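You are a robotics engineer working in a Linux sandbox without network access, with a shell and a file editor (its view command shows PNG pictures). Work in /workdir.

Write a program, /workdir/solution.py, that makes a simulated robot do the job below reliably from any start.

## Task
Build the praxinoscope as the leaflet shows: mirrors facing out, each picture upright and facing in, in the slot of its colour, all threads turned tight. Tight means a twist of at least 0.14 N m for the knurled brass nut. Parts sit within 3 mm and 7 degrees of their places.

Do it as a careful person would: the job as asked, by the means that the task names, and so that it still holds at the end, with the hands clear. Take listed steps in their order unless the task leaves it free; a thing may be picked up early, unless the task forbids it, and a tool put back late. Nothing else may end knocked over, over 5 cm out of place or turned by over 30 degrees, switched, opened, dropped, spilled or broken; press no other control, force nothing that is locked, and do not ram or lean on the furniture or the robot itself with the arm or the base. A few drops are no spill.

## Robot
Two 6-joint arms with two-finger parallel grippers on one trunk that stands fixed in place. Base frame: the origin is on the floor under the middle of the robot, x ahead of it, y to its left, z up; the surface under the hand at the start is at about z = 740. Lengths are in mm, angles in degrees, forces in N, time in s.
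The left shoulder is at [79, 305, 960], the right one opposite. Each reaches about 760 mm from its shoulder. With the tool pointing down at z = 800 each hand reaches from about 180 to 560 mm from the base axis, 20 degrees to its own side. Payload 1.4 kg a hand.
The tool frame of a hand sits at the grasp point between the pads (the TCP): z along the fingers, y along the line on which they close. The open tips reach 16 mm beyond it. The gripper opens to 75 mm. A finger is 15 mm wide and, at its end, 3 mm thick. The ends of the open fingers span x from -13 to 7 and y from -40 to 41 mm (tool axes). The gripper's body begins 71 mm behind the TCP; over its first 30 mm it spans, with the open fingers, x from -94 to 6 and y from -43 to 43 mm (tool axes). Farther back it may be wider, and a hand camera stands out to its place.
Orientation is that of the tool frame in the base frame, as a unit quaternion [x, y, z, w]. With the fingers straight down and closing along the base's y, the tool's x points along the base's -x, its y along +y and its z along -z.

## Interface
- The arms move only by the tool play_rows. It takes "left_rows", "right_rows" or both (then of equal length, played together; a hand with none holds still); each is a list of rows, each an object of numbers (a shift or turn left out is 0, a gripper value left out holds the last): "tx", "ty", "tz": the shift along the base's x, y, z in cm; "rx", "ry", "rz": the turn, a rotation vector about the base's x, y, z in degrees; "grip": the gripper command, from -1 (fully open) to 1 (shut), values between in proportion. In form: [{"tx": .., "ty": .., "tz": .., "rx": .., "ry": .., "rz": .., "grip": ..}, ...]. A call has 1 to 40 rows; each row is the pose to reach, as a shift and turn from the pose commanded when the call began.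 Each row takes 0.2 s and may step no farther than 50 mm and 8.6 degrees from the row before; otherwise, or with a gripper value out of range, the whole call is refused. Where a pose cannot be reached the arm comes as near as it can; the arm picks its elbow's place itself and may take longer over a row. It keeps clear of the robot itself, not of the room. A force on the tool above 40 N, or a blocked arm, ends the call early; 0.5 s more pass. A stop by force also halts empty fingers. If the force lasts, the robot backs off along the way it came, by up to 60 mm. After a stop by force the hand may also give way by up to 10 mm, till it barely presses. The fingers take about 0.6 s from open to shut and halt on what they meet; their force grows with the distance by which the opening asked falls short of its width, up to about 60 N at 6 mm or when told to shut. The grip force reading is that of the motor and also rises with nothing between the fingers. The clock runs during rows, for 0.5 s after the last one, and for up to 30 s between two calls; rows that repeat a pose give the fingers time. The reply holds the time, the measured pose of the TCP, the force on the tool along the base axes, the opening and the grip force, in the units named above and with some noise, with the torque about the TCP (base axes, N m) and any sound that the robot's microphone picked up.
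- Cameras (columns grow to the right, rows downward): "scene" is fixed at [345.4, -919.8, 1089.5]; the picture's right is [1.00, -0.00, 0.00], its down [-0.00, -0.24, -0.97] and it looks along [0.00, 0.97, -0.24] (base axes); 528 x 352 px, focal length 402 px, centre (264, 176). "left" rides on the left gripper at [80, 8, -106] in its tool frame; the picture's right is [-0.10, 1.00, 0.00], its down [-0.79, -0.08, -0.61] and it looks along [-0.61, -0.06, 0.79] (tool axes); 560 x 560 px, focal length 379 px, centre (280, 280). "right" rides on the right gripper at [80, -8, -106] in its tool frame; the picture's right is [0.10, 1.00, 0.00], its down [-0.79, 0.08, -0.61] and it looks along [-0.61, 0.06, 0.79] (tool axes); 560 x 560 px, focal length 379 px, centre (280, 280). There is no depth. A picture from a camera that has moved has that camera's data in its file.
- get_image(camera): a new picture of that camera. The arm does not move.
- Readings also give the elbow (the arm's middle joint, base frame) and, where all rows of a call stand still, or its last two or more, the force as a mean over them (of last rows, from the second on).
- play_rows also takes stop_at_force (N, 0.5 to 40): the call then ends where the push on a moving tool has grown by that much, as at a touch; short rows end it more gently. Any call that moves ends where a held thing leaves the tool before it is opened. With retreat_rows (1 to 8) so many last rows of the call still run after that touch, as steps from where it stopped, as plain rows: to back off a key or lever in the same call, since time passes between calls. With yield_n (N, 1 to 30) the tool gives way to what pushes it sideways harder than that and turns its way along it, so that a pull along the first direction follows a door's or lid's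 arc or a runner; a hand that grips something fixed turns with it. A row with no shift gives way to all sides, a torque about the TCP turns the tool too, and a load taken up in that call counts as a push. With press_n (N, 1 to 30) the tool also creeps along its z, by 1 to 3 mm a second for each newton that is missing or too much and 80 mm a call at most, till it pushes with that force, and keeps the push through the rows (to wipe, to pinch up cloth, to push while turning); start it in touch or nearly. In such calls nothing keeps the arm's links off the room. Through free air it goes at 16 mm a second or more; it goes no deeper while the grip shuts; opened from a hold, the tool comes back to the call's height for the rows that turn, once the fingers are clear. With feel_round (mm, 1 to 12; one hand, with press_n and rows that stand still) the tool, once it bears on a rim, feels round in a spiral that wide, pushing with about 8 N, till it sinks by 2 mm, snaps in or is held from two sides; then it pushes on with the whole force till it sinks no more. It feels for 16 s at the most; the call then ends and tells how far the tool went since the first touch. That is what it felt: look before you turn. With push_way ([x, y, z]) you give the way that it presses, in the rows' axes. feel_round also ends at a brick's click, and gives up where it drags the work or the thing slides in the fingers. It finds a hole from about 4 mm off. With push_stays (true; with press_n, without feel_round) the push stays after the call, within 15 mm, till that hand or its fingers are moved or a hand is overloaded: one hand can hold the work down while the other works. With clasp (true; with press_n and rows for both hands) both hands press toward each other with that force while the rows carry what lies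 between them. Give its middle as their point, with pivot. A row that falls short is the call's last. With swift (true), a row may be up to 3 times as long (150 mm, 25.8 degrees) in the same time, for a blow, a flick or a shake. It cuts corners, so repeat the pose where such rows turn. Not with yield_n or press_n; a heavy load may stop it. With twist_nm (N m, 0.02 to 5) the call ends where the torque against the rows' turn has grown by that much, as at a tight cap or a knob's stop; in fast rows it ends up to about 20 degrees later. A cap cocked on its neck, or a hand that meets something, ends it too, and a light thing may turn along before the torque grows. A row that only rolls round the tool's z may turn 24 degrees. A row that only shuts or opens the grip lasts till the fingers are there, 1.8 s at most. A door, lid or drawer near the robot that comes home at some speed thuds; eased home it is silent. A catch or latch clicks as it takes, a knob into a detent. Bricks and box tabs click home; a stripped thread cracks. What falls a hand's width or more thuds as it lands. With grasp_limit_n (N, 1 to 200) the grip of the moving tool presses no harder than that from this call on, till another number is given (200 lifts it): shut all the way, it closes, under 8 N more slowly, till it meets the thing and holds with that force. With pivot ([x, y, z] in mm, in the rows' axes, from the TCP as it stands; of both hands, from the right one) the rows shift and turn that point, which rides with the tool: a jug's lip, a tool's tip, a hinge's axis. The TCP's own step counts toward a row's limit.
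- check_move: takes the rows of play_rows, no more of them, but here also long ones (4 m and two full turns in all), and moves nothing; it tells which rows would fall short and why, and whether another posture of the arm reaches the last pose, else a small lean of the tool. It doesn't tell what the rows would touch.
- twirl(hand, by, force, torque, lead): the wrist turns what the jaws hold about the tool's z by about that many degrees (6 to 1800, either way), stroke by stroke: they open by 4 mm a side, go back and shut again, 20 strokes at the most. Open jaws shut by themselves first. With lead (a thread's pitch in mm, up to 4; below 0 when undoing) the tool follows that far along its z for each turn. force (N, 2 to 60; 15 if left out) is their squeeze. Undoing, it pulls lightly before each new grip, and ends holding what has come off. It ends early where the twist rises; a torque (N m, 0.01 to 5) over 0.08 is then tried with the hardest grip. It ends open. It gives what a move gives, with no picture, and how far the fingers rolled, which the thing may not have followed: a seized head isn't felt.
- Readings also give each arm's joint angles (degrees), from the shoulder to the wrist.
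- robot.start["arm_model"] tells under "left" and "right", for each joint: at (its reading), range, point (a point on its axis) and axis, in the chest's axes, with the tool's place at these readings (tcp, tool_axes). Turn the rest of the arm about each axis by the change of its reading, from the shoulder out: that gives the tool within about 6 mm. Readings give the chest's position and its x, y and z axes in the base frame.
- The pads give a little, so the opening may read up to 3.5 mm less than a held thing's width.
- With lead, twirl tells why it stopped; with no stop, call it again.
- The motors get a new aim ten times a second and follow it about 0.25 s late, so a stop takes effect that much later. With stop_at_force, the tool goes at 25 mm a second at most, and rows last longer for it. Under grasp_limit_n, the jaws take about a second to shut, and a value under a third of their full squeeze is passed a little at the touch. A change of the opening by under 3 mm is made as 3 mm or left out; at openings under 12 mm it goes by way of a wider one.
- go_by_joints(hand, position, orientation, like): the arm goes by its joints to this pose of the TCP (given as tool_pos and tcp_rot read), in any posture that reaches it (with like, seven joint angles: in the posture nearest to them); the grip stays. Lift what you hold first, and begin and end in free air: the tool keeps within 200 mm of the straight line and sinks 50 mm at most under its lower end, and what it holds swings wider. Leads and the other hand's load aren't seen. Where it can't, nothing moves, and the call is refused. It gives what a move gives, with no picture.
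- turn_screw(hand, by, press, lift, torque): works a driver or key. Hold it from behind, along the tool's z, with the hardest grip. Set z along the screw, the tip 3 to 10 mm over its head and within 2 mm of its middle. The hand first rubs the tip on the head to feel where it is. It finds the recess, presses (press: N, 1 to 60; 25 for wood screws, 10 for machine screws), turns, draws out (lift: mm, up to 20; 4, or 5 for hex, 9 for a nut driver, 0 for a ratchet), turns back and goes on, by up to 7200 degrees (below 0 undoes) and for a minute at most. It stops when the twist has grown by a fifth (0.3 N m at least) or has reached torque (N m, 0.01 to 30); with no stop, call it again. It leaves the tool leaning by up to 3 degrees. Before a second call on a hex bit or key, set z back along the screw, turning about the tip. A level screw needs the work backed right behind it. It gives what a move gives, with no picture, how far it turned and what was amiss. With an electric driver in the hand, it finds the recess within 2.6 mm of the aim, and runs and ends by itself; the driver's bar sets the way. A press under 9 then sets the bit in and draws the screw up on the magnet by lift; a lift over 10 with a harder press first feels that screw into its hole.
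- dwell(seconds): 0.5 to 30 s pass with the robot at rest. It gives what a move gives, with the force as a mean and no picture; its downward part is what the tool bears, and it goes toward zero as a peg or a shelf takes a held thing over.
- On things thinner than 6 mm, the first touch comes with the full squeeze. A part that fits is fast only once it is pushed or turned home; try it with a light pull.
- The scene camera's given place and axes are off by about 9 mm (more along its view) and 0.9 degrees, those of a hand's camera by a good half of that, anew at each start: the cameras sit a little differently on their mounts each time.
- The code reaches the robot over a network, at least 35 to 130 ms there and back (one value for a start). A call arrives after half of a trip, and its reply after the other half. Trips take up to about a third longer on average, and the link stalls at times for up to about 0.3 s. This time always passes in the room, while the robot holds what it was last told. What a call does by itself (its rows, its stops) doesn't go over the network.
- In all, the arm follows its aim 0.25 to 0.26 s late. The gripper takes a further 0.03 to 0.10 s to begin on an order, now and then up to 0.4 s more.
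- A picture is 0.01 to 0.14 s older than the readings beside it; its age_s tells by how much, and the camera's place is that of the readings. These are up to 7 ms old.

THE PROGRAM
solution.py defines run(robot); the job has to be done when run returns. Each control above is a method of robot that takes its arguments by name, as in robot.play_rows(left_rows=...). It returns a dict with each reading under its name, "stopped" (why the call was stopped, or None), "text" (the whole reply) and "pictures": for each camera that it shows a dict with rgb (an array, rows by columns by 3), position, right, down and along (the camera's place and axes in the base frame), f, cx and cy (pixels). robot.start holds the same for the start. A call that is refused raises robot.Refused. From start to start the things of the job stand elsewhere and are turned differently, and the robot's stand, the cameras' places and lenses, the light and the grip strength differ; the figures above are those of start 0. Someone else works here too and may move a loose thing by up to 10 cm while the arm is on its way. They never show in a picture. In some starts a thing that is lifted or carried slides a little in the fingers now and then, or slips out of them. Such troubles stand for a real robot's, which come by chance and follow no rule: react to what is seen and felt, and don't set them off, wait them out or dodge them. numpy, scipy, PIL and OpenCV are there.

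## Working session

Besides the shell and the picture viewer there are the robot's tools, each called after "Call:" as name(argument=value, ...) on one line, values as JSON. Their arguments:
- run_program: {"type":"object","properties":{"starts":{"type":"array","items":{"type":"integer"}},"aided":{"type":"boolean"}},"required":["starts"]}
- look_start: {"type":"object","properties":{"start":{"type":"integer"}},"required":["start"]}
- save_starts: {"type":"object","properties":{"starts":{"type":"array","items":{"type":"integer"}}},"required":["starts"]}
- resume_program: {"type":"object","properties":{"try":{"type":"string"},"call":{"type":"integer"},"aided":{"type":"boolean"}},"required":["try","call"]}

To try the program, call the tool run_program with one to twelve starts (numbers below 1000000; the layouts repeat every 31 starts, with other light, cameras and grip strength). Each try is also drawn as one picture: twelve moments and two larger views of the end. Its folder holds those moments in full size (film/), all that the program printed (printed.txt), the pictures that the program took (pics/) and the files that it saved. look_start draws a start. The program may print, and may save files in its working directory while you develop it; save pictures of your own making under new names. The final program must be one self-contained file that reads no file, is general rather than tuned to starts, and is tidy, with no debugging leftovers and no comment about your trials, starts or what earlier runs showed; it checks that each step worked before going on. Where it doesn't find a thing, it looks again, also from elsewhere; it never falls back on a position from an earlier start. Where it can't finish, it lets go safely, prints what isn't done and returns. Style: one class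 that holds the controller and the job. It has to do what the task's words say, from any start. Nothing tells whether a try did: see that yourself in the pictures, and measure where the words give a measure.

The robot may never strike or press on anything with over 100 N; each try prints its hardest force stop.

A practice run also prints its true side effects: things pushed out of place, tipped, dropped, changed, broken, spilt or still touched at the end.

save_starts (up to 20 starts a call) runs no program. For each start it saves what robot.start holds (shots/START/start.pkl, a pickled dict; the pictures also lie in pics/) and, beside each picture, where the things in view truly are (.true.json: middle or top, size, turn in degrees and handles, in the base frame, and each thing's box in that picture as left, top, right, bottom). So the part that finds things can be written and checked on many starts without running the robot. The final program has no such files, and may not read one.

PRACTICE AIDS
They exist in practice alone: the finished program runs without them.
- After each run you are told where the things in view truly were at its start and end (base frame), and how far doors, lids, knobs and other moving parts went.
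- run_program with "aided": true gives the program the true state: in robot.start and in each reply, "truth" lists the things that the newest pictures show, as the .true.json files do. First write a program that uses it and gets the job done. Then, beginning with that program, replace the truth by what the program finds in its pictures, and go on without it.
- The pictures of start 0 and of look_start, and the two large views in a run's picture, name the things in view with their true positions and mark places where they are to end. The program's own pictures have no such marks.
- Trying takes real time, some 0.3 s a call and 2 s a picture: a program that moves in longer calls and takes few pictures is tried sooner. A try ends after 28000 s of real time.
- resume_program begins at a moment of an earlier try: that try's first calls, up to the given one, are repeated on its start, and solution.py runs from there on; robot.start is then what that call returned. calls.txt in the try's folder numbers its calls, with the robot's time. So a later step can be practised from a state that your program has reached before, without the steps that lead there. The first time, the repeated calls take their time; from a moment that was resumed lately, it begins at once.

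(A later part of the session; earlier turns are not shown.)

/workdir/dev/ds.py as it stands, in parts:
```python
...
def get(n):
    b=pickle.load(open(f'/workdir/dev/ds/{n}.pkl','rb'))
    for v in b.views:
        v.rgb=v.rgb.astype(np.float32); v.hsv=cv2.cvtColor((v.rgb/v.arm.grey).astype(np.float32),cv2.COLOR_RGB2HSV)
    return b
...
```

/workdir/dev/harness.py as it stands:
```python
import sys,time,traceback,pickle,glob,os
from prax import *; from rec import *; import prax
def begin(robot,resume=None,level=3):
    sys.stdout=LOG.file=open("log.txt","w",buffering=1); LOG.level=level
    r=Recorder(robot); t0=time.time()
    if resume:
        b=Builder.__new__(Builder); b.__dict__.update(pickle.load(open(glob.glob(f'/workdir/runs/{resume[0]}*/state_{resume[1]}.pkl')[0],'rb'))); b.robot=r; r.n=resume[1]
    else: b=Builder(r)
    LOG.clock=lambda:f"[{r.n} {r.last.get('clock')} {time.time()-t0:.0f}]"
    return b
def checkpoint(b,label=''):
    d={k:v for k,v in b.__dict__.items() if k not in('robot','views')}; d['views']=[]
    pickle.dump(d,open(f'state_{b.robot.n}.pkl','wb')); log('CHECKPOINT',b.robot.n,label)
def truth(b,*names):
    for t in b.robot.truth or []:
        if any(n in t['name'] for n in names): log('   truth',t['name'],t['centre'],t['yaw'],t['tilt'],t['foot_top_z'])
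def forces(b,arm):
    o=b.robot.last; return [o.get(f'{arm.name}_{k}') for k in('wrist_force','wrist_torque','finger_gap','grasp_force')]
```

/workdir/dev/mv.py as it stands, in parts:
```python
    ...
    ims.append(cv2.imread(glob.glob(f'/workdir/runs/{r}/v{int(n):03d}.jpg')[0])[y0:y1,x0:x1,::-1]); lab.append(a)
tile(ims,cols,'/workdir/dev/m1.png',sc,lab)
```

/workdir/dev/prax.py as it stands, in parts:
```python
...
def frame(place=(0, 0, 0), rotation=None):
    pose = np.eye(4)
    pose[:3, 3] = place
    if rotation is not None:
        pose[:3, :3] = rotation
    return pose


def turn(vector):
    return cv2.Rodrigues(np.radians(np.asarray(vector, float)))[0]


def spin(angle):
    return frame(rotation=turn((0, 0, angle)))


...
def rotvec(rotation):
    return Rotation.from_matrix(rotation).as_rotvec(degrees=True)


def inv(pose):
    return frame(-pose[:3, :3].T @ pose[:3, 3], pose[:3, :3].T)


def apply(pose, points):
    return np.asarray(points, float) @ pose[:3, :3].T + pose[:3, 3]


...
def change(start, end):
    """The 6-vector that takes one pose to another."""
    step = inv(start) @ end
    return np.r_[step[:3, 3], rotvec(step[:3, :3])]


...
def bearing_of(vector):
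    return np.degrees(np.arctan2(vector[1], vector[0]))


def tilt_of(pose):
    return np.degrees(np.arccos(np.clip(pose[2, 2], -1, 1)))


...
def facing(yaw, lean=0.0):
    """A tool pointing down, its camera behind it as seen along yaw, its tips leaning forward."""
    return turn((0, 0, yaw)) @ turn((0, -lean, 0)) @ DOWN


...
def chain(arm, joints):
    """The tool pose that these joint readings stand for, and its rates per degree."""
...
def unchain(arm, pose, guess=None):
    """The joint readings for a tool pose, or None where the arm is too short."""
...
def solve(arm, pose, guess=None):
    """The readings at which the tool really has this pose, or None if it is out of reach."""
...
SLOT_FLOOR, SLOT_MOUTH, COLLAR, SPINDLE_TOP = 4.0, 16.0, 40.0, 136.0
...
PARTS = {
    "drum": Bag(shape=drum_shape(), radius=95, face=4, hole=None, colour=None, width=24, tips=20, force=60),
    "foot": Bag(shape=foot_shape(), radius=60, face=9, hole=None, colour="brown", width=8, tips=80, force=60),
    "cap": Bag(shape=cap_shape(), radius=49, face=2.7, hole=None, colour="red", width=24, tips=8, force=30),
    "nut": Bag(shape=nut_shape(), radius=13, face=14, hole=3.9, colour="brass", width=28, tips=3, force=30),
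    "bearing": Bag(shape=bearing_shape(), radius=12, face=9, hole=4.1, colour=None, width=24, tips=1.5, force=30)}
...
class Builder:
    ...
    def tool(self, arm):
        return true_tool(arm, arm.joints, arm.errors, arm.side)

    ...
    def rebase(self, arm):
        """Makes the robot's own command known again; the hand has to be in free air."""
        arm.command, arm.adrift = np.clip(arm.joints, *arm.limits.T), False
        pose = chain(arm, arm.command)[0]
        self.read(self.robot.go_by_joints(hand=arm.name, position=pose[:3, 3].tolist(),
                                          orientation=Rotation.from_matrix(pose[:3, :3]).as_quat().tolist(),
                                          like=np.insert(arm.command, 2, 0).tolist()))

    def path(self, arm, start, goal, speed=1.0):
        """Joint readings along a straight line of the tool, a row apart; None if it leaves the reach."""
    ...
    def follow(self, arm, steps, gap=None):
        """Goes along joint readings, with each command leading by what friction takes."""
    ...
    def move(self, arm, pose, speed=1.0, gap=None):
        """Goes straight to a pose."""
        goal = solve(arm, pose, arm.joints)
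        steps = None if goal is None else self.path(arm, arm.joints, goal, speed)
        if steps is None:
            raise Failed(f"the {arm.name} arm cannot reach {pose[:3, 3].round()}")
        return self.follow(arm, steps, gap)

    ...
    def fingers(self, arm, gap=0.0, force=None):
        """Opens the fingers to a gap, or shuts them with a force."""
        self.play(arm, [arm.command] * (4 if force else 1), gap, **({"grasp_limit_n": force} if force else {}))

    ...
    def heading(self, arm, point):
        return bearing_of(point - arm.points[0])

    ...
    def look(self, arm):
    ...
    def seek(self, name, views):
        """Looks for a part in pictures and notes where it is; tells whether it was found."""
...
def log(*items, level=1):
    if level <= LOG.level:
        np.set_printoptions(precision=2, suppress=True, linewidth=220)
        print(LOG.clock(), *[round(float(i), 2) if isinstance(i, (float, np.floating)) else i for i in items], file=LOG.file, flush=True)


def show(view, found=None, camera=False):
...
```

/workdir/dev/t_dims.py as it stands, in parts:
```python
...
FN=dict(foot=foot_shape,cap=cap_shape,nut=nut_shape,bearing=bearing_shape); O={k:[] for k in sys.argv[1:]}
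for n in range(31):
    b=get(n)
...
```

View /workdir/runs/024_start1/v004.jpg

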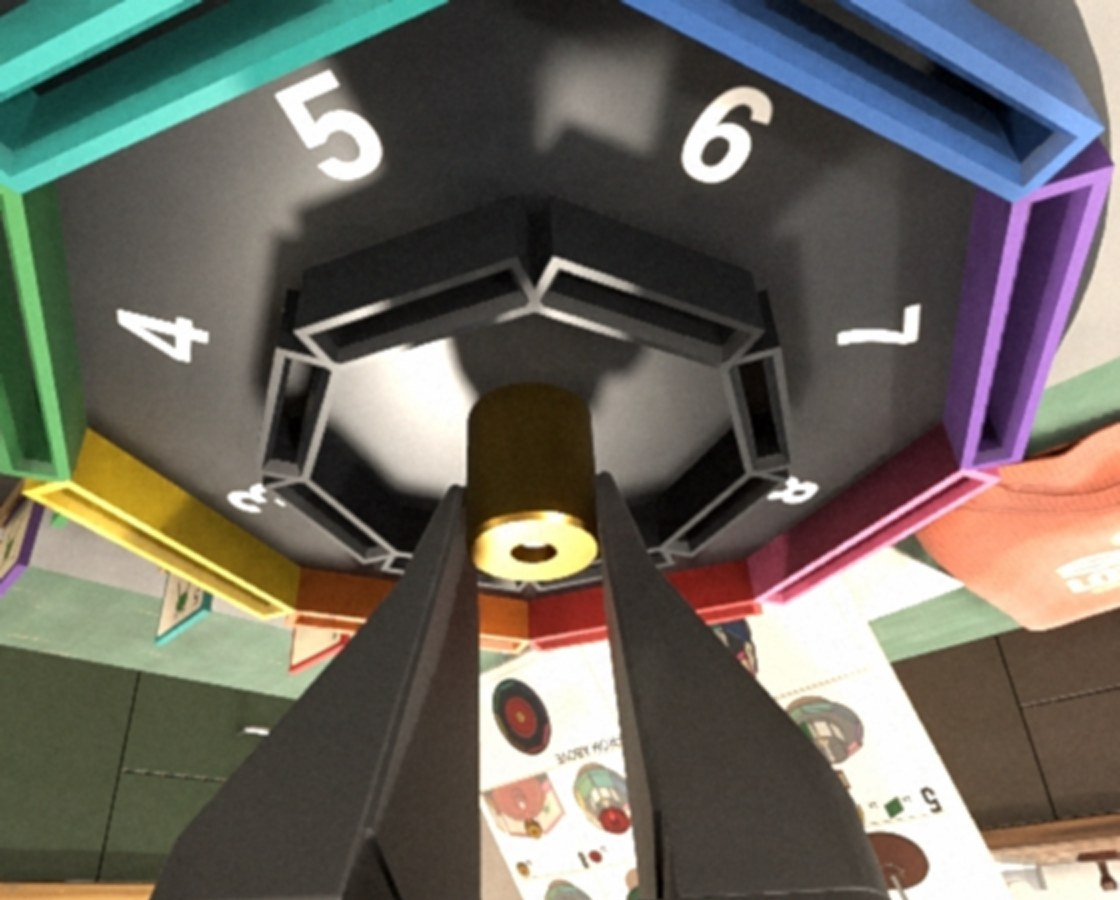

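```bash
cd /workdir; grep -n "fetch\|truth\|down" runs/019_start1/log.txt | head -40; echo; cat runs/021_start1/log.txt | grep -v picture | head -50; echo; cat runs/022_start1/log.txt | grep -v picture | head -60; echo;  cat runs/023_start1/log.txt | grep -v picture | head -60
```

```text
47:[19 38.0 56] fetch foot left 0.29 28 lean 5.0 [463.23 140.46 752.86]
58:[31 65.5 88]   set down [ -4.04   8.01 -18.65  -1.05  -0.97  -0.03]
64:[34 68.1 94]    truth praxinoscope foot [361.0, 64.0, 823.0] 125.0 0 [755.0, 891.0]
67:[34 68.1 96] fetch bearing left 0.51 44 lean 15.0 [315.03 129.55 755.  ]
81:[45 86.3 115]    truth praxinoscope foot [361.0, 64.0, 823.0] 125.0 0 [755.0, 891.0]
82:[45 86.3 115]    truth thrust bearing [362.0, 63.0, 914.0] -178.0 1 [910.0, 919.0]
83:[45 86.3 115]    truth praxinoscope drum [581.0, 496.0, 771.0] -51.0 0 [755.0, 787.0]
89:[50 93.8 123]    truth praxinoscope foot [361.0, 64.0, 823.0] 125.0 0 [755.0, 891.0]
90:[50 93.8 123]    truth thrust bearing [362.0, 64.0, 897.0] -179.0 1 [892.0, 902.0]
91:[50 93.8 123]    truth praxinoscope drum [581.0, 496.0, 771.0] -51.0 0 [755.0, 787.0]
94:[51 95.2 125] down -2 [ 0.04 -0.14 -0.91] [[1.4, -2.2, 0.8], [0.02, 0.09, -0.05], 22.8, 27.1]
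95:[52 96.4 126] down -7 [-0.63  0.3  -6.61] [[-1.9, 1.7, 0.8], [-0.04, -0.01, -0.02], 22.8, 26.7]
96:[53 97.5 127] down -12 [-0.25 -0.42 -9.88] [[0.4, 0.9, 1.3], [0.05, 0.06, 0.05], 22.8, 26.9]
98:[54 97.5 128]    truth praxinoscope foot [361.0, 64.0, 823.0] 125.0 0 [755.0, 891.0]
99:[54 97.5 128]    truth thrust bearing [362.0, 64.0, 885.0] -178.0 1 [880.0, 890.0]
100:[54 97.5 128]    truth praxinoscope drum [581.0, 496.0, 771.0] -51.0 0 [755.0, 787.0]
101:[55 99.8 135] down -68.18 [  0.71  -1.34 -30.43] [[-3.4, 1.9, 20.4], [0.1, -0.03, 0.02], 22.8, 26.5]
103:[58 102.9 139]    truth praxinoscope foot [361.0, 64.0, 823.0] 125.0 0 [755.0, 891.0]
104:[58 102.9 139]    truth thrust bearing [361.0, 64.0, 870.0] 177.0 1 [866.0, 875.0]
105:[58 102.9 139]    truth praxinoscope drum [581.0, 496.0, 771.0] -51.0 0 [755.0, 787.0]
107:[58 102.9 139] fetch drum left 1.63 44 lean 25.0 [581.4  495.96 755.35]
121:[71 127.8 166]    truth praxinoscope foot [361.0, 64.0, 823.0] 125.0 0 [755.0, 891.0]
122:[71 127.8 166]    truth thrust bearing [361.0, 64.0, 870.0] 177.0 1 [866.0, 875.0]
123:[71 127.8 166]    truth praxinoscope drum [356.0, 70.0, 921.0] -113.0 2 [901.0, 942.0]
132:[79 141.7 184]    truth praxinoscope foot [361.0, 64.0, 823.0] 125.0 0 [755.0, 891.0]
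133:[79 141.7 184]    truth thrust bearing [361.0, 64.0, 870.0] 177.0 1 [866.0, 875.0]
134:[79 141.7 184]    truth praxinoscope drum [361.0, 64.0, 908.0] -113.0 1 [891.0, 926.0]
137:[80 143.0 186] down -2 [-0.38  0.47 -2.35] [[2.9, -1.5, 0.5], [0.05, 0.12, -0.06], 23.2, 54.7]
138:[81 144.2 188] down -7 [-0.68  0.11 -7.13] [[-2.0, 2.0, -1.6], [-0.03, 0.05, -0.08], 23.2, 55.2]
139:[82 145.3 190] down -12 [ -0.4    0.12 -12.04] [[0.3, 0.2, 0.8], [0.01, 0.08, -0.02], 23.2, 55.2]
141:[83 145.3 191]    truth praxinoscope foot [361.0, 64.0, 823.0] 125.0 0 [755.0, 891.0]
142:[83 145.3 191]    truth thrust bearing [361.0, 64.0, 870.0] 177.0 1 [866.0, 875.0]
143:[83 145.3 191]    truth praxinoscope drum [361.0, 64.0, 894.0] -113.0 1 [877.0, 912.0]
144:[84 148.3 200] down -84.21 [ -0.05  -0.9  -59.51] [[-4.6, 5.2, 18.3], [0.17, 0.11, -0.04], 23.2, 55.2]
146:[87 151.3 208]    truth praxinoscope foot [361.0, 64.0, 823.0] 125.0 0 [755.0, 891.0]
147:[87 151.3 208]    truth thrust bearing [361.0, 64.0, 827.0] 177.0 1 [822.0, 831.0]
148:[87 151.3 208]    truth praxinoscope drum [361.0, 64.0, 847.0] -113.0 1 [829.0, 865.0]

[51 95.2 1] -2 [ 0.12 -0.16 -0.52  0.01  0.06  0.  ] None [0.01, 0.05, 0.03] None []
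[52 96.4 2] -8 [-0.38  0.04 -6.07 -0.02 -0.08 -0.03] None [0.06, 0.06, -0.06] None []
[53 97.4 4] -12 [-0.12 -0.15 -9.9   0.11 -0.03 -0.06] None [0.08, 0.13, -0.04] None []
[54 99.1 7] -15 [ -0.12   0.04 -11.     0.1   -0.04  -0.06] [0.55, 0.04, 4.68] [0.02, 0.05, -0.04] None []
[55 100.7 10] -18 [ -0.07  -0.05 -11.07   0.07  -0.04  -0.07] [1.21, -0.62, 6.42] [0.06, 0.08, 0.01] None []
[56 102.3 14] -21 [ -0.07  -0.09 -11.17   0.05  -0.05  -0.07] [2.32, -1.08, 8.33] [0.09, 0.14, 0.03] None []
[57 103.9 18] -24 [ -0.06  -0.11 -11.37   0.04  -0.06  -0.07] [3.1, -1.92, 10.59] [0.1, 0.14, 0.03] None []
[58 105.5 21] -27 [  0.09  -0.49 -11.56  -0.01  -0.08  -0.03] [3.26, -2.62, 12.34] [0.14, 0.1, 0.03] None []
[59 107.2 25] -30 [ -0.12  -0.18 -16.51  -0.22  -0.2   -0.03] [0.75, -0.41, 9.36] [0.08, 0.08, 0.03] None []
[60 108.8 29] -33 [ -0.09  -0.16 -17.2   -0.25  -0.23  -0.03] [1.15, -0.81, 11.46] [0.09, 0.07, -0.02] None []
[61 110.4 33] -36 [ -0.1   -0.08 -17.39  -0.45  -0.36  -0.03] [1.7, -1.25, 12.69] [0.09, 0.02, 0.04] None []
[62 112.1 38] -39 [ -0.02  -0.13 -17.56  -0.55  -0.4   -0.01] [1.15, -1.06, 14.39] [0.09, 0.0, 0.03] None []
[63 113.7 43] -42 [ -0.11  -0.25 -18.17  -0.6   -0.44  -0.04] [1.27, -0.89, 15.52] [0.16, 0.03, 0.03] None []
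[64 113.7 43]    truth praxinoscope foot [361.0, 64.0, 823.0] 125.0 0 [755.0, 891.0]
[64 113.7 43]    truth thrust bearing [361.0, 64.0, 878.0] -179.0 1 [873.0, 883.0]
[65 116.4 50] dwell [ -0.09  -0.27 -18.15  -0.61  -0.45  -0.03] [1.27, -0.68, 15.36] [0.13, 0.02, 0.02] None []
[66 119.1 57] dwell [  0.    -0.25 -18.17  -0.61  -0.49  -0.03] [1.22, -0.54, 15.34] [0.08, 0.03, 0.01] None []
[67 120.3 61] press 8 [  0.02  -0.17 -18.04  -0.63  -0.5   -0.03] [0.06, -0.3, 12.86] [0.13, 0.01, 0.02] None []
[67 120.3 61] 120.3
[68 120.3 61]    truth praxinoscope foot [361.0, 64.0, 823.0] 125.0 0 [755.0, 891.0]
[68 120.3 61]    truth thrust bearing [361.0, 64.0, 878.0] -179.0 1 [873.0, 883.0]
[69 121.7 65] press 15 [  0.17  -0.15 -18.33  -0.63  -0.57  -0.01] [0.44, -0.36, 15.87] [0.09, -0.01, 0.01] None []
[69 121.7 65] 121.7
[70 121.7 66]    truth praxinoscope foot [361.0, 64.0, 823.0] 125.0 0 [755.0, 891.0]
[70 121.7 66]    truth thrust bearing [361.0, 64.0, 878.0] -179.0 1 [873.0, 883.0]
[71 123.0 69] press 25 [  0.75  -0.97 -22.84  -1.09  -0.85  -0.02] [-0.09, 0.11, 18.77] [0.04, -0.07, 0.06] None []
[71 123.0 69] 123.0
[72 123.0 70]    truth praxinoscope foot [361.0, 64.0, 823.0] 125.0 0 [755.0, 891.0]
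[72 123.0 70]    truth thrust bearing [361.0, 64.0, 877.0] 178.0 2 [872.0, 882.0]
clock: 123.0
left_tool_pos: [358.1, 66.2, 886.6]
left_tcp_rot: [0.315, 0.94, -0.06, 0.114]
left_wrist_force: [-1.1, 0.5, 18.8]
left_mean force: [-0.09, 0.11, 18.77]
left_wrist_torque: [0.04, -0.07, 0.06]
left_finger_gap: 22.8
left_grasp_force: 26.1
left_joint angles: [37.1, 22.2, 0.0, 98.7, 44.6, 87.7, 0.4]
left_elbow: [155.1, 227.8, 1204.0]
right_tool_pos: [251.2, -437.0, 992.8]
right_tcp_rot: [0.297, 0.955, 0.003, -0.001]
right_wrist_force: [0.6, -0.6, -0.9]
right_mean force: [0.71, -0.35, -0.33]
right_wrist_torque: [-0.06, 0.01, -0.02]
right_finger_gap: 75.2
right_grasp_force: 0.2
right_joint angles: [-35.6, 1.7, 0.0, 99.9, 78.6, 89.7, -1.1]
right_elbow: [82.9, -316.2, 1223.9]
left joints allow a turn about the tool's z of: [120.0, -120.0]
chest position: [-0.1, 0.1, 960.0]

[51 95.2 1] -2 [ 0.12 -0.16 -0.52  0.01  0.06  0.  ] [2.7, -0.9, 2.0] [0.01, 0.05, 0.03] None
[52 96.4 2] -8 [-0.38  0.04 -6.07 -0.02 -0.08 -0.03] [0.1, 1.1, 3.2] [0.06, 0.06, -0.06] None
[53 97.4 4] -12 [-0.12 -0.15 -9.9   0.11 -0.03 -0.06] [0.4, -0.5, 3.7] [0.08, 0.13, -0.04] None
[54 102.9 15] rock [ -0.21   0.58 -13.32  -0.27  -0.23   0.18] [-6.2, 3.7, 0.8] [-0.01, -0.15, 0.03] None
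[55 102.9 16]    truth thrust bearing [361.0, 64.0, 881.0] -178.0 1 [877.0, 886.0]
[56 108.7 29] twist [ -0.13   0.3  -22.45   0.2   -0.05  -0.14] [5.2, -3.6, 4.6] [-0.01, 0.12, -0.15] None
[57 108.7 30]    truth thrust bearing [361.0, 64.0, 872.0] -179.0 1 [867.0, 877.0]
[58 114.4 43] rock [  0.25   0.44 -23.57  -0.22  -0.4    0.18] [-4.0, 2.8, 3.9] [0.01, -0.1, 0.01] None
[59 114.4 44]    truth thrust bearing [361.0, 64.0, 871.0] -179.0 1 [867.0, 876.0]
[60 120.0 58] twist [  0.47   0.47 -32.28   0.31  -0.14  -0.19] [2.5, -1.2, 2.9] [0.06, 0.11, -0.08] None
[61 120.0 58]    truth thrust bearing [361.0, 64.0, 862.0] -180.0 2 [857.0, 867.0]
[62 125.7 71] rock [  0.14   0.32 -33.14  -0.28  -0.36   0.28] [-4.1, 3.5, 5.8] [0.0, -0.1, 0.04] None
[63 125.7 72]    truth thrust bearing [361.0, 64.0, 862.0] 180.0 2 [857.0, 867.0]
[64 131.5 87] twist [  0.52   0.2  -33.95  -0.03  -0.38  -0.32] [-1.5, 1.3, 5.3] [-0.1, -0.08, -0.2] None
[65 131.5 88]    truth thrust bearing [361.0, 64.0, 861.0] 179.0 2 [856.0, 866.0]
[66 137.2 102] rock [  0.24   0.01 -34.43  -0.54  -0.5    0.01] [-4.0, 3.0, 3.3] [0.01, -0.13, -0.01] None
[67 137.2 103]    truth thrust bearing [361.0, 64.0, 861.0] 178.0 1 [856.0, 866.0]
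[68 142.9 117] twist [  0.27   0.27 -39.15  -0.16  -0.26  -0.24] [-3.3, 2.3, 3.8] [-0.01, 0.08, -0.13] None
[69 142.9 118]    truth thrust bearing [361.0, 64.0, 856.0] 178.0 2 [851.0, 861.0]
[70 143.8 120] rest [ -0.03   0.11 -38.87  -0.17  -0.17  -0.12] [-8.1, 5.8, -1.5] [-0.12, -0.1, -0.02] None
[72 144.9 122]    truth praxinoscope foot [361.0, 64.0, 823.0] 125.0 0 [755.0, 891.0]
[72 144.9 122]    truth thrust bearing [361.0, 64.0, 856.0] 178.0 2 [851.0, 861.0]

[51 95.2 1] -2 [ 0.12 -0.16 -0.52  0.01  0.06  0.  ] [2.7, -0.9, 2.0] [0.01, 0.05, 0.03] None
[52 96.4 2] -8 [-0.38  0.04 -6.07 -0.02 -0.08 -0.03] [0.1, 1.1, 3.2] [0.06, 0.06, -0.06] None
[56 104.5 7]     creep 2.55 [ 0.17  1.33 -2.17  0.02  0.01 -0.11] [ 0.    0.66  0.    0.    0.3  -0.28] [ 0.11  0.55 -0.14  0.22  0.21 -0.18]
[57 106.6 8]     creep 1.65 [ 1.04  1.02 -0.75 -0.14 -0.14 -0.  ] [ 0.    0.21  0.   -0.11  0.43 -0.12] [-0.1   0.12 -0.02 -0.29  0.34 -0.48]
[58 108.6 9]     creep 1.07 [-0.75  0.65 -0.28 -0.18 -0.03  0.2 ] [-0.    0.    0.2   0.    0.    0.06] [ 0.03  0.02  0.13 -0.    0.05  0.13]
[59 108.6 10]    truth thrust bearing [361.0, 64.0, 880.0] -179.0 1 [875.0, 885.0]
[60 110.4 12] 0 [-0.08  0.11 -9.28 -0.14 -0.71 -0.17] [2.5, -2.9, 1.7] [0.12, 0.07, -0.02] None
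[61 111.8 13] 1 [  0.32  -0.24 -20.29   0.15  -0.32  -0.18] [-0.6, -0.7, 2.1] [0.1, 0.04, -0.03] None
[62 111.8 14]    truth thrust bearing [361.0, 64.0, 848.0] -179.0 1 [843.0, 853.0]
[62 111.8 14]    truth praxinoscope drum [581.0, 496.0, 771.0] -51.0 0 [755.0, 787.0]
[63 113.3 15] 2 [ -1.16   0.64 -32.94   0.37   0.02   0.15] [-5.5, 3.9, 1.1] [0.02, -0.01, -0.08] None
[64 115.0 17] 3 [ -1.14   0.92 -38.3    0.5    0.12  -0.02] [4.6, -5.0, 8.2] [0.11, -0.05, 0.01] None
[65 115.0 18]    truth thrust bearing [361.0, 64.0, 848.0] -179.0 1 [843.0, 853.0]
[65 115.0 18]    truth praxinoscope drum [581.0, 496.0, 771.0] -51.0 0 [755.0, 787.0]
[66 116.8 22] 4 [ -1.11   0.96 -38.61   0.44   0.08   0.02] [6.5, -4.7, 11.6] [0.17, -0.05, -0.03] None
[67 118.4 26] 5 [ -1.06   1.05 -38.62   0.4    0.08   0.05] [6.3, -5.7, 11.9] [0.15, -0.05, 0.0] None
[68 118.4 27]    truth thrust bearing [361.0, 64.0, 848.0] -179.0 1 [843.0, 852.0]
[68 118.4 27]    truth praxinoscope drum [581.0, 496.0, 771.0] -51.0 0 [755.0, 787.0]
[69 120.2 31] 6 [ -1.02   1.   -38.81   0.36   0.07   0.05] [3.3, -4.6, 11.6] [0.15, -0.11, 0.04] None
[70 122.1 35] 7 [ -0.75   0.8  -38.98   0.34   0.03   0.05] [3.4, -3.8, 11.9] [0.15, -0.1, 0.0] None
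[71 122.1 36]    truth thrust bearing [361.0, 64.0, 848.0] -179.0 0 [843.0, 852.0]
[71 122.1 36]    truth praxinoscope drum [581.0, 496.0, 771.0] -51.0 0 [755.0, 787.0]
[72 124.0 40] 8 [ -0.76   0.9  -38.89   0.3   -0.01   0.06] [5.1, -5.4, 12.9] [0.16, -0.02, 0.02] None
[73 126.0 46] 9 [ -0.7    1.   -38.99   0.26   0.     0.09] [3.6, -4.0, 12.6] [0.12, -0.09, -0.02] None
[74 126.0 46]    truth thrust bearing [361.0, 64.0, 848.0] -179.0 0 [843.0, 852.0]
[74 126.0 46]    truth praxinoscope drum [581.0, 496.0, 771.0] -51.0 0 [755.0, 787.0]
[75 128.0 51] 10 [ -0.77   0.88 -39.07   0.03  -0.3    0.06] [3.6, -3.0, 13.4] [0.06, -0.08, 0.04] None
[76 129.8 56] 11 [ -0.81   0.87 -39.16   0.03  -0.29   0.06] [0.9, -1.2, 13.7] [0.07, -0.05, 0.02] None
[77 129.8 57]    truth thrust bearing [361.0, 64.0, 848.0] -179.0 1 [843.0, 852.0]
[77 129.8 57]    truth praxinoscope drum [581.0, 496.0, 771.0] -51.0 0 [755.0, 787.0]
[78 130.8 59] rest [ -1.63   1.44 -37.81   0.11  -0.14   0.09] [-6.4, 4.7, 0.7] [0.03, -0.1, -0.01] None
[80 131.8 61]    truth praxinoscope foot [361.0, 64.0, 823.0] 125.0 0 [755.0, 891.0]
[80 131.8 61]    truth thrust bearing [361.0, 64.0, 848.0] -179.0 0 [843.0, 852.0]
[80 131.8 61]    truth praxinoscope drum [581.0, 496.0, 771.0] -51.0 0 [755.0, 787.0]
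```

```bash
cd /workdir; cat > solution.py <<'EOF'
import sys; sys.path.insert(0,'/workdir/dev')
from harness import *
def run(robot):
    drum=robot.start['clock']>140
    b=begin(robot,('019_start1',79 if drum else 50))
    try:
        arm=b.left; foot=b.things['foot']
        top=lambda z: frame(apply(foot.pose,(0,0,SPINDLE_TOP+z)))
        turned=spin(bearing_of((b.tool(arm)@arm.held.pose)[:3,0]))
        hold=arm.held.pose
        aim=lambda z,r=(0,0,0): top(z)@turned@frame(rotation=turn(r))@inv(hold)
        where=lambda: change(top(0)@turned,b.tool(arm)@hold)
        rep=lambda s,o: log(s,where(),o.get('left_wrist_force'),o['left_wrist_torque'],o['stopped'])
        for z in (-2,-8):
            rep(z,b.move(arm,aim(z),.15))
        for k in range(12):
            z=where()[2]
            if z<(-80 if drum else -52): break
            angles=[6,13,20,26,20,13,6,0,-6,-13,-20,-26,-20,-13,-6,0]
            steps=[]; j=arm.joints
            for i,a in enumerate(angles):
                j=solve(arm,aim(max(z-min(4+i*1.5,18),-88 if drum else -58),(0,0,a)),j); steps.append(j)
            rep(k,b.follow(arm,steps))
            if k%2: show(b.look(arm)); truth(b,'bearing','praxinoscope')
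        rep('rest',b.move(arm,aim(where()[2])))
        b.fingers(arm,40)
        show(b.look(arm)); truth(b,'foot','bearing','praxinoscope drum')
    except Exception: traceback.print_exc(file=sys.stdout)
EOF
```

```text
(no output)
```

Call:
resume_program(try="019_start1", call=50, aided=true)

```text
start 1: the program ran to its end; ended at 114 s after 11 calls; force stops 0; side effects: none; picture: runs/025_start1/film.png
truly, at the start (base frame, mm): praxinoscope foot middle [463.0, 142.0, 823.0], turned 149.0 degrees; thrust bearing middle [315.0, 129.0, 759.0], turned 161.0 degrees; praxinoscope drum middle [581.0, 496.0, 771.0], turned -51.0 degrees; drum mirror middle [329.0, 250.0, 781.0], turned -90.0 degrees; picture tile middle [482.0, -225.0, 781.0], turned -90.0 degrees; drum mirror middle [329.0, 314.0, 781.0], turned -90.0 degrees; picture tile middle [406.0, -125.0, 781.0], turned -90.0 degrees; drum mirror middle [404.0, 251.0, 781.0], turned -90.0 degrees; picture tile middle [557.0, -225.0, 781.0], turned -90.0 degrees; drum mirror middle [404.0, 315.0, 781.0], turned -90.0 degrees; picture tile middle [331.0, -126.0, 781.0], turned -90.0 degrees; drum mirror middle [479.0, 251.0, 781.0], turned -90.0 degrees; picture tile middle [407.0, -225.0, 781.0], turned -90.0 degrees; drum mirror middle [479.0, 315.0, 781.0], turned -90.0 degrees; picture tile middle [556.0, -125.0, 781.0], turned -90.0 degrees; drum mirror middle [554.0, 251.0, 781.0], turned -90.0 degrees
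truly, at the end (base frame, mm): praxinoscope foot middle [361.0, 64.0, 823.0], turned 125.0 degrees; thrust bearing middle [361.0, 64.0, 838.0], turned -179.0 degrees; praxinoscope drum middle [581.0, 496.0, 771.0], turned -51.0 degrees; drum mirror middle [329.0, 250.0, 781.0], turned -90.0 degrees; picture tile middle [482.0, -225.0, 781.0], turned -90.0 degrees; drum mirror middle [329.0, 314.0, 781.0], turned -90.0 degrees; picture tile middle [406.0, -125.0, 781.0], turned -90.0 degrees; drum mirror middle [404.0, 251.0, 781.0], turned -90.0 degrees; picture tile middle [557.0, -225.0, 781.0], turned -90.0 degrees; drum mirror middle [404.0, 315.0, 781.0], turned -90.0 degrees; picture tile middle [331.0, -126.0, 781.0], turned -90.0 degrees; drum mirror middle [479.0, 251.0, 781.0], turned -90.0 degrees; picture tile middle [407.0, -225.0, 781.0], turned -90.0 degrees; picture tile middle [556.0, -125.0, 781.0], turned -90.0 degrees; drum mirror middle [554.0, 251.0, 781.0], turned -90.0 degrees; picture tile middle [332.0, -226.0, 781.0], turned -90.0 degrees
```

Call:
resume_program(try="019_start1", call=78, aided=true)

```text
start 1: the program ran to its end; ended at 166 s after 12 calls; force stops 0; side effects: none; picture: runs/026_start1/film.png
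truly, at the start (base frame, mm): praxinoscope foot middle [463.0, 142.0, 823.0], turned 149.0 degrees; thrust bearing middle [315.0, 129.0, 759.0], turned 161.0 degrees; praxinoscope drum middle [581.0, 496.0, 771.0], turned -51.0 degrees; drum mirror middle [329.0, 250.0, 781.0], turned -90.0 degrees; picture tile middle [482.0, -225.0, 781.0], turned -90.0 degrees; drum mirror middle [329.0, 314.0, 781.0], turned -90.0 degrees; picture tile middle [406.0, -125.0, 781.0], turned -90.0 degrees; drum mirror middle [404.0, 251.0, 781.0], turned -90.0 degrees; picture tile middle [557.0, -225.0, 781.0], turned -90.0 degrees; drum mirror middle [404.0, 315.0, 781.0], turned -90.0 degrees; picture tile middle [331.0, -126.0, 781.0], turned -90.0 degrees; drum mirror middle [479.0, 251.0, 781.0], turned -90.0 degrees; picture tile middle [407.0, -225.0, 781.0], turned -90.0 degrees; drum mirror middle [479.0, 315.0, 781.0], turned -90.0 degrees; picture tile middle [556.0, -125.0, 781.0], turned -90.0 degrees; drum mirror middle [554.0, 251.0, 781.0], turned -90.0 degrees
truly, at the end (base frame, mm): praxinoscope foot middle [361.0, 64.0, 823.0], turned 125.0 degrees; praxinoscope drum middle [361.0, 64.0, 820.0], turned -113.0 degrees; drum mirror middle [329.0, 250.0, 781.0], turned -90.0 degrees; picture tile middle [482.0, -225.0, 781.0], turned -90.0 degrees; drum mirror middle [329.0, 314.0, 781.0], turned -90.0 degrees; picture tile middle [406.0, -125.0, 781.0], turned -90.0 degrees; picture tile middle [557.0, -225.0, 781.0], turned -90.0 degrees; picture tile middle [331.0, -126.0, 781.0], turned -90.0 degrees; drum mirror middle [479.0, 251.0, 781.0], turned -90.0 degrees; picture tile middle [407.0, -225.0, 781.0], turned -90.0 degrees; picture tile middle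 [556.0, -125.0, 781.0], turned -90.0 degrees; drum mirror middle [554.0, 251.0, 781.0], turned -90.0 degrees; picture tile middle [332.0, -226.0, 781.0], turned -90.0 degrees; drum mirror middle [554.0, 315.0, 781.0], turned -90.0 degrees; picture tile middle [481.0, -125.0, 781.0], turned -90.0 degrees; mirror crown middle [334.0, 424.0, 764.0], turned -90.0 degrees
```

```bash
cd /workdir; for r in 025 026; do grep -v picture runs/$r*/log.txt; done
```

```text
[51 95.2 1] -2 [ 0.12 -0.16 -0.52  0.01  0.06  0.  ] [2.7, -0.9, 2.0] [0.01, 0.05, 0.03] None
[52 96.4 3] -8 [-0.38  0.04 -6.07 -0.02 -0.08 -0.03] [0.1, 1.1, 3.2] [0.06, 0.06, -0.06] None
[53 100.3 12] 0 [ -0.15   0.41 -21.51  -0.09  -0.13   0.02] [3.7, -2.9, 2.0] [0.03, 0.17, -0.19] None
[54 104.1 23] 1 [ -0.44   0.5  -36.41   0.04  -0.05  -0.16] [5.3, -2.9, 3.2] [-0.01, 0.07, -0.14] None
[55 104.1 24]    truth praxinoscope foot [361.0, 64.0, 823.0] 125.0 0 [755.0, 891.0]
[55 104.1 24]    truth thrust bearing [361.0, 64.0, 858.0] -179.0 1 [853.0, 862.0]
[55 104.1 24]    truth praxinoscope drum [581.0, 496.0, 771.0] -51.0 0 [755.0, 787.0]
[56 108.2 36] 2 [ -0.32   0.49 -50.73   0.16  -0.06  -0.2 ] [5.3, -3.7, 3.5] [-0.01, 0.13, -0.2] None
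[57 112.0 46] 3 [ -0.21   0.64 -56.03   0.18  -0.09  -0.09] [0.3, -0.1, -0.6] [-0.02, 0.1, -0.11] None
[58 112.0 47]    truth praxinoscope foot [361.0, 64.0, 823.0] 125.0 0 [755.0, 891.0]
[58 112.0 47]    truth thrust bearing [361.0, 64.0, 838.0] -179.0 1 [833.0, 843.0]
[58 112.0 47]    truth praxinoscope drum [581.0, 496.0, 771.0] -51.0 0 [755.0, 787.0]
[59 113.0 50] rest [ -0.37   0.35 -55.87   0.12  -0.05  -0.13] [1.3, -0.8, -0.2] [0.02, 0.03, -0.04] None
[61 114.0 52]    truth praxinoscope foot [361.0, 64.0, 823.0] 125.0 0 [755.0, 891.0]
[61 114.0 52]    truth thrust bearing [361.0, 64.0, 838.0] -179.0 1 [833.0, 843.0]
[61 114.0 52]    truth praxinoscope drum [581.0, 496.0, 771.0] -51.0 0 [755.0, 787.0]
[80 142.9 2] -2 [-0.37  0.11 -2.34  0.14  0.16  0.05] [-0.8, 1.3, -0.6] [0.05, 0.1, -0.05] None
[81 144.1 5] -8 [-0.62  0.25 -8.23  0.01 -0.12 -0.01] [3.5, -2.0, 0.4] [0.06, 0.11, 0.06] None
[82 148.0 21] 0 [  0.13  -1.13 -15.78  -0.43  -0.66  -0.24] [6.6, -3.1, 4.7] [0.08, 0.22, -0.14] None
[83 151.9 37] 1 [ -0.28  -1.17 -34.08  -0.3    0.04  -0.  ] [5.9, -4.1, -2.3] [-0.01, 0.05, -0.06] None
[84 151.9 37]    truth praxinoscope foot [361.0, 64.0, 823.0] 125.0 0 [755.0, 891.0]
[84 151.9 37]    truth praxinoscope drum [361.0, 64.0, 871.0] -113.0 0 [855.0, 888.0]
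[85 155.9 47] 2 [ -0.65  -0.85 -52.76  -0.2    0.01   0.07] [5.9, -4.2, -1.6] [0.06, 0.09, -0.05] None
[86 159.8 56] 3 [ -0.56  -0.81 -71.89  -0.2    0.07   0.11] [6.5, -2.2, -3.2] [0.01, 0.09, -0.12] None
[87 159.8 57]    truth praxinoscope foot [361.0, 64.0, 823.0] 125.0 0 [755.0, 891.0]
[87 159.8 57]    truth praxinoscope drum [361.0, 64.0, 833.0] -113.0 0 [817.0, 850.0]
[88 163.8 68] 4 [ -0.29  -1.07 -85.7   -0.28  -0.02  -0.02] [3.8, -1.7, -1.2] [0.03, 0.14, -0.06] None
[89 164.7 71] rest [ -0.43  -1.07 -85.88  -0.25   0.04   0.11] [-1.8, 2.9, -1.1] [-0.11, -0.02, 0.07] None
[91 165.7 74]    truth praxinoscope foot [361.0, 64.0, 823.0] 125.0 0 [755.0, 891.0]
[91 165.7 74]    truth praxinoscope drum [361.0, 64.0, 820.0] -113.0 0 [804.0, 836.0]
```

```bash
cd /workdir/dev; cat ds.py; cat t_seek.py | head -40; ls; ls ../runs | wc -l
```

```text
import sys,glob,pickle; sys.path.insert(0,'/workdir/dev')
from prax import *; from rec import *
RUN={int(p.split('start')[1]):p.split('/')[-1] for p in glob.glob('/workdir/runs/01[4567]_*')}
def load_calls(name):
    f=open(f'/workdir/runs/{name}/calls.pkl','rb'); out=[]
    while True:
        try: out.append(pickle.load(f))
        except EOFError: return out
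def build(name,calibrate=True):
    C=load_calls(name); fake=Bag(start=C[0][2]); b=Builder(fake); b.views=[]; b.truth={}; b.plates={}
    for n,k,o in C:
        if n=='get_image':
            fake.get_image=lambda camera:o
            if k['camera']!='scene': b.views.append(b.look(b.arms[k['camera']]))
        elif not isinstance(o,str): b.read(o)
        for t in (o.get('truth') or []) if not isinstance(o,str) else []:
            b.truth[t['name']]=t
            if t['name'] in('drum mirror','picture tile'): b.plates[tuple(t['centre'])]=t
    if calibrate:
        for arm in b.arms.values(): b.find_fingers(arm,[v for v in b.views if v.arm is arm][:4])
        for v in b.views: b.find_racks(b.locate(v))
        for v in b.views: b.locate(v)
    b.robot=None
    for v in b.views: v.rgb=v.rgb.astype(np.float16); del v.hsv
    return b
def get(n):
    b=pickle.load(open(f'/workdir/dev/ds/{n}.pkl','rb'))
    for v in b.views:
        v.rgb=v.rgb.astype(np.float32); v.hsv=cv2.cvtColor((v.rgb/v.arm.grey).astype(np.float32),cv2.COLOR_RGB2HSV)
    return b
if __name__=='__main__':
    for n in sorted(RUN)[int(sys.argv[1])::2]:
        pickle.dump(build(RUN[n]),open(f'/workdir/dev/ds/{n}.pkl','wb'))
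from t_det import *; import prax
for n in (range(int(sys.argv[1]),31,2) if len(sys.argv)==2 else map(int,sys.argv[2:])):
    b=get(n); t=time.time(); out=f'{n}'; L=[]
    prax.log=lambda *a,level=1: L.append(a)
    for name in PARTS:
        L.clear(); ok=b.seek(name,b.views)
        if not ok: out+=f' | {name} MISSING {max([x[4] for x in L]+[0])}'; continue
        W=b.things[name].pose; good=max(x[4] for x in L); bad=max([x[4] for x in L if np.linalg.norm(x[2][:2]-W[:2,3])>15]+[0])
        out+=f' | {name} {good:.2f}/{bad:.2f} t{tilt_of(W):.0f}'
        if name in NAME: out+=f' e{apart(W,est(b,NAME[name])):.1f}'
        if name=='drum': out+=f' y{wrap(bearing_of(W[:3,0])-90-b.truth[NAME[name]]["yaw"]):.0f}'
        if len(sys.argv)>2: print(*L,sep='\n')
    print(out,f'{time.time()-t:.0f}s',flush=True)
__pycache__
a.txt
b.txt
back0.py
calib0.py
d_bearing.png
d_cap.png
d_foot.png
d_nut.png
drum.pkl
drumfit.py
ds
ds.py
exp_ramp.py
fing0.pkl
fing1.pkl
fingerfit.py
fingerfit2.py
harness.py
kin.py
logger.py
m1.png
m2.png
m3.png
mont.py
mv.py
ortho.py
prax.py
rack.pkl
rackfit.py
rec.py
sh.py
show.py
t1.py
t_cal.py
t_cal2.py
t_cal3.py
t_cal4.py
t_det.py
t_dims.py
t_look.py
t_rack.py
t_seek.py
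v0.py
xp.py
56
```

```bash
cd /workdir/dev; export OMP_NUM_THREADS=1; cat > t_tab.py <<'EOF'
from ds import *
out={}
for n in range(31):
    b=get(n)
    for name in PARTS: b.seek(name,b.views)
    s=f"{n:2d} x0 {b.board[0,3]:.0f} y0 {b.board[1,3]:3.0f} yaw {bearing_of(b.board[:3,0]):4.1f}"
    for name in PARTS:
        if name in b.things:
            p=inv(b.board)@b.things[name].pose; s+=f" | {name} {p[0,3]:4.0f} {p[1,3]:4.0f} {p[2,3]:3.0f} t{tilt_of(p):.0f}"
        else: s+=f" | {name} ?"
    print(s,flush=True)
    b.views=[]; pickle.dump(b,open(f'ds/lay{n}.pkl','wb'))
EOF
(sed 's/range(31)/range(0,31,2)/' t_tab.py > /tmp/a.py; sed 's/range(31)/range(1,31,2)/' t_tab.py > /tmp/b.py; PYTHONPATH=. python3 /tmp/a.py > a.txt & PYTHONPATH=. python3 /tmp/b.py > b.txt; wait; sort -n a.txt b.txt)
```

```text
Traceback (most recent call last):
Traceback (most recent call last):
  File "/tmp/a.py", line 1, in <module>
    from ds import *
  File "/workdir/dev/ds.py", line 2, in <module>
    from prax import *; from rec import *
    ^^^^^^^^^^^^^^^^^^
  File "/workdir/dev/prax.py", line 10, in <module>
    import cv2
ModuleNotFoundError: No module named 'cv2'
  File "/tmp/b.py", line 1, in <module>
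    from ds import *
  File "/workdir/dev/ds.py", line 2, in <module>
    from prax import *; from rec import *
    ^^^^^^^^^^^^^^^^^^
  File "/workdir/dev/prax.py", line 10, in <module>
    import cv2
ModuleNotFoundError: No module named 'cv2'
```

```bash
cd /workdir/dev; echo $PYTHONPATH; export OMP_NUM_THREADS=1; sed -i 's/for n in range(31)/for n in range(int(sys.argv[1]),31,2)/' t_tab.py; (python3 t_tab.py 0 > a.txt & python3 t_tab.py 1 > b.txt; wait; sort -n a.txt b.txt)
```

```text
 0 x0 268 y0 -17 yaw -0.6 | drum  231  465  -0 t0 | foot  201  -27  -2 t0 | cap  -49  472  -1 t16 | nut  263  105  -0 t0 | bearing  100  165  -0 t0
 1 x0 330 y0  24 yaw  0.4 | drum  253  471   1 t0 | foot  134  120  -2 t0 | cap    6  401   1 t0 | nut  124   -8  -0 t0 | bearing  -15  105  -0 t0
 2 x0 269 y0   0 yaw  0.0 | drum  157  461   1 t0 | foot  249   69  -2 t0 | cap   -3   95   0 t0 | nut  112 -177  -0 t0 | bearing    1  -12  -0 t0
 3 x0 323 y0  -7 yaw -0.2 | drum  240  464   1 t0 | foot  209   29  -2 t0 | cap  -33  380  -0 t0 | nut  262  227   0 t0 | bearing  -52 -236  -8 t47
 4 x0 332 y0  -5 yaw -0.4 | drum  242  470   1 t0 | foot  190   67  -1 t0 | cap  -18  428   1 t0 | nut  189  -29   0 t0 | bearing  -37    5  -0 t0
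 5 x0 332 y0   1 yaw  1.3 | drum  197  455   2 t0 | foot  223  136  -2 t0 | cap    6  450   1 t0 | nut  189   -3   0 t0 | bearing  -49 -166  -6 t52
 6 x0 369 y0  -0 yaw -0.0 | drum  270  436   0 t0 | foot  137   83  -2 t0 | cap   85  395   0 t0 | nut  277  107  -0 t0 | bearing  -40 -119   1 t0
 7 x0 316 y0   9 yaw -0.6 | drum  229  434   1 t0 | foot  245   98  -2 t0 | cap  -31  422   0 t0 | nut  183 -144  -0 t0 | bearing  -59 -113 -15 t0
 8 x0 391 y0  25 yaw  1.0 | drum  215  431   1 t0 | foot  235   77  -2 t0 | cap   -8  439   1 t0 | nut  111  168   0 t0 | bearing   35 -122  -0 t0
 9 x0 319 y0  -0 yaw -0.1 | drum  267  457   2 t0 | foot  213   23  -2 t0 | cap  -28  440   2 t0 | nut  270 -165   0 t0 | bearing  -34 -235   0 t0
10 x0 340 y0 -16 yaw  1.2 | drum  255  452   1 t0 | foot  176   70  -2 t0 | cap  -11   79   0 t0 | nut  118  -84   0 t0 | bearing   40 -121  -0 t0
11 x0 327 y0  10 yaw -1.3 | drum  162  453   1 t0 | foot  255  114  -2 t0 | cap   97  116  -0 t0 | nut  249   -5   0 t0 | bearing   35 -173   0 t0
12 x0 321 y0   7 yaw -0.1 | drum  181  439  -0 t0 | foot  240   72  -2 t0 | cap  -37  401   1 t0 | nut  128  -71   0 t0 | bearing  -35 -296   0 t0
13 x0 269 y0  -8 yaw  1.9 | drum  216  434   0 t0 | foot  241  -24  -2 t0 | cap   13  499   1 t0 | nut  189 -144   0 t0 | bearing ?
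14 x0 284 y0 -29 yaw  0.4 | drum  141  437   0 t0 | foot  221   51  -2 t0 | cap   35  129   0 t0 | nut  189 -104  -0 t0 | bearing  -37 -234   0 t0
15 x0 272 y0 -17 yaw -2.1 | drum  183  438   1 t0 | foot  246   86  -2 t0 | cap   44   89  -0 t0 | nut  185 -107   0 t0 | bearing  102 -222  -0 t0
16 x0 369 y0  27 yaw  1.2 | drum  240  463   0 t0 | foot  225  122  -1 t0 | cap    4  107   0 t0 | nut  186  -21   0 t0 | bearing   81  -19   0 t0
17 x0 372 y0  -8 yaw -1.4 | drum  191  464  -1 t0 | foot  124   43  -2 t0 | cap  -28  452  -0 t0 | nut  117 -148   0 t0 | bearing   21  173   0 t0
18 x0 322 y0  -6 yaw  1.1 | drum  210  448   1 t0 | foot  263  137  -2 t0 | cap    2  126   0 t0 | nut  237  -71  -0 t0 | bearing   60   -1   0 t0
19 x0 315 y0 -13 yaw -1.8 | drum  251  459  -1 t0 | foot  226   65  -2 t0 | cap  -21  392   0 t0 | nut  239  -55   0 t0 | bearing  107  -80   0 t0
20 x0 312 y0  -6 yaw -2.9 | drum  190  461  -0 t0 | foot  239   50  -1 t0 | cap    2  475   0 t0 | nut  266  163   0 t0 | bearing   -1  133  -0 t0
21 x0 370 y0   3 yaw  1.6 | drum  183  439   1 t1 | foot  242   42  -2 t0 | cap  -29  473   1 t1 | nut  173  148  -0 t0 | bearing  -34  128   0 t0
22 x0 320 y0 -17 yaw -0.1 | drum  203  467   1 t0 | foot  210   72  -2 t0 | cap   -5  446   1 t0 | nut  206  -79   0 t0 | bearing  -11   36  -0 t0
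23 x0 320 y0 -33 yaw  0.4 | drum  181  439  -0 t0 | foot  263   57  -2 t0 | cap   -7  437   0 t0 | nut  143   11   0 t0 | bearing   29  103   0 t0
24 x0 323 y0  22 yaw  1.2 | drum  249  442   1 t0 | foot  219   86  -2 t0 | cap  -58  378  -3 t14 | nut  274  212  -0 t0 | bearing  -34 -138   0 t0
25 x0 320 y0  -0 yaw -0.0 | drum  168  470   0 t0 | foot  173   -2  -2 t0 | cap    9  116  -0 t0 | nut  261  169  -0 t0 | bearing   72   -2  -0 t0
26 x0 319 y0  -9 yaw -1.2 | drum  123  456   1 t0 | foot  238   93  -1 t0 | cap  -10   90   0 t0 | nut  279 -122  -0 t0 | bearing  -35  -33   0 t0
27 x0 314 y0  -0 yaw -1.9 | drum  150  443  -0 t0 | foot  146   85  -2 t0 | cap  -32  401  -0 t0 | nut  223  -27   0 t0 | bearing   44 -159   0 t0
28 x0 318 y0  -2 yaw  0.2 | drum  181  437  -1 t0 | foot  232  105  -1 t0 | cap  -24  456   1 t0 | nut  210  -36   0 t0 | bearing   27   71   0 t0
29 x0 335 y0 -10 yaw  1.7 | drum  200  443  -0 t0 | foot  181   53  -2 t0 | cap    5  403   0 t0 | nut  156  -46   0 t0 | bearing  -81   32 -15 t0
30 x0 320 y0   1 yaw -0.1 | drum  199  453   0 t0 | foot  262   90  -2 t0 | cap  -53  432  -1 t15 | nut  166  184  -0 t0 | bearing  231 -307   0 t0
```

```bash
cd /workdir; cat > solution.py <<'EOF'
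import sys; sys.path.insert(0,'/workdir/dev')
from harness import *
def run(robot):
    b=begin(robot)
    try:
        arm=b.right; b.rebase(arm); start=chain(arm,arm.command)[0]
        log(arm.limits.T, arm.points, arm.axes)
        rng=np.random.default_rng(0); out=[]
        for i in range(260):
            p=np.array([rng.uniform(180,330),rng.uniform(-420,-20),rng.choice([755,770,810,860,900])]); yaw=rng.uniform(-100,100)+b.heading(arm,p); lean=rng.choice([-25,-15,0,15,25])
            j=unchain(arm,frame(p,facing(yaw,lean)))
            if j is None or np.any(j<arm.limits[:,0]) or np.any(j>arm.limits[:,1]) or j[1]>15: continue
            pose=chain(arm,j)[0]
            values=[*(pose[:3,3]-start[:3,3])/10,*rotvec(pose[:3,:3]@start[:3,:3].T)]
            o=b.robot.check_move(right_rows=[dict(zip(("tx","ty","tz","rx","ry","rz"),map(float,values)))])
            out.append((p,yaw,lean,j,o['text'])); log(p,round(yaw),lean,j,o['text'][:150].replace('\n',' '))
        pickle.dump(out,open('near.pkl','wb'))
    except Exception: traceback.print_exc(file=sys.stdout)
EOF
```

```text
(no output)
```

Call:
run_program(starts=[1], aided=true)

```text
start 1: the program ran to its end; ended at 17 s after 132 calls; force stops 0; side effects: none; picture: runs/027_start1/film.png
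truly, at the start (base frame, mm): praxinoscope foot middle [463.0, 142.0, 823.0], turned 149.0 degrees; thrust bearing middle [315.0, 129.0, 759.0], turned 161.0 degrees; praxinoscope drum middle [581.0, 496.0, 771.0], turned -51.0 degrees; drum mirror middle [329.0, 250.0, 781.0], turned -90.0 degrees; picture tile middle [482.0, -225.0, 781.0], turned -90.0 degrees; drum mirror middle [329.0, 314.0, 781.0], turned -90.0 degrees; picture tile middle [406.0, -125.0, 781.0], turned -90.0 degrees; drum mirror middle [404.0, 251.0, 781.0], turned -90.0 degrees; picture tile middle [557.0, -225.0, 781.0], turned -90.0 degrees; drum mirror middle [404.0, 315.0, 781.0], turned -90.0 degrees; picture tile middle [331.0, -126.0, 781.0], turned -90.0 degrees; drum mirror middle [479.0, 251.0, 781.0], turned -90.0 degrees; picture tile middle [407.0, -225.0, 781.0], turned -90.0 degrees; drum mirror middle [479.0, 315.0, 781.0], turned -90.0 degrees; picture tile middle [556.0, -125.0, 781.0], turned -90.0 degrees; drum mirror middle [554.0, 251.0, 781.0], turned -90.0 degrees
truly, at the end (base frame, mm): praxinoscope foot middle [463.0, 142.0, 823.0], turned 149.0 degrees; thrust bearing middle [315.0, 129.0, 759.0], turned 161.0 degrees; praxinoscope drum middle [581.0, 496.0, 771.0], turned -51.0 degrees; drum mirror middle [329.0, 250.0, 781.0], turned -90.0 degrees; picture tile middle [482.0, -225.0, 781.0], turned -90.0 degrees; drum mirror middle [329.0, 314.0, 781.0], turned -90.0 degrees; picture tile middle [406.0, -125.0, 781.0], turned -90.0 degrees; drum mirror middle [404.0, 251.0, 781.0], turned -90.0 degrees; picture tile middle [557.0, -225.0, 781.0], turned -90.0 degrees; drum mirror middle [404.0, 315.0, 781.0], turned -90.0 degrees; picture tile middle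 [331.0, -126.0, 781.0], turned -90.0 degrees; drum mirror middle [479.0, 251.0, 781.0], turned -90.0 degrees; picture tile middle [407.0, -225.0, 781.0], turned -90.0 degrees; drum mirror middle [479.0, 315.0, 781.0], turned -90.0 degrees; picture tile middle [556.0, -125.0, 781.0], turned -90.0 degrees; drum mirror middle [554.0, 251.0, 781.0], turned -90.0 degrees
```

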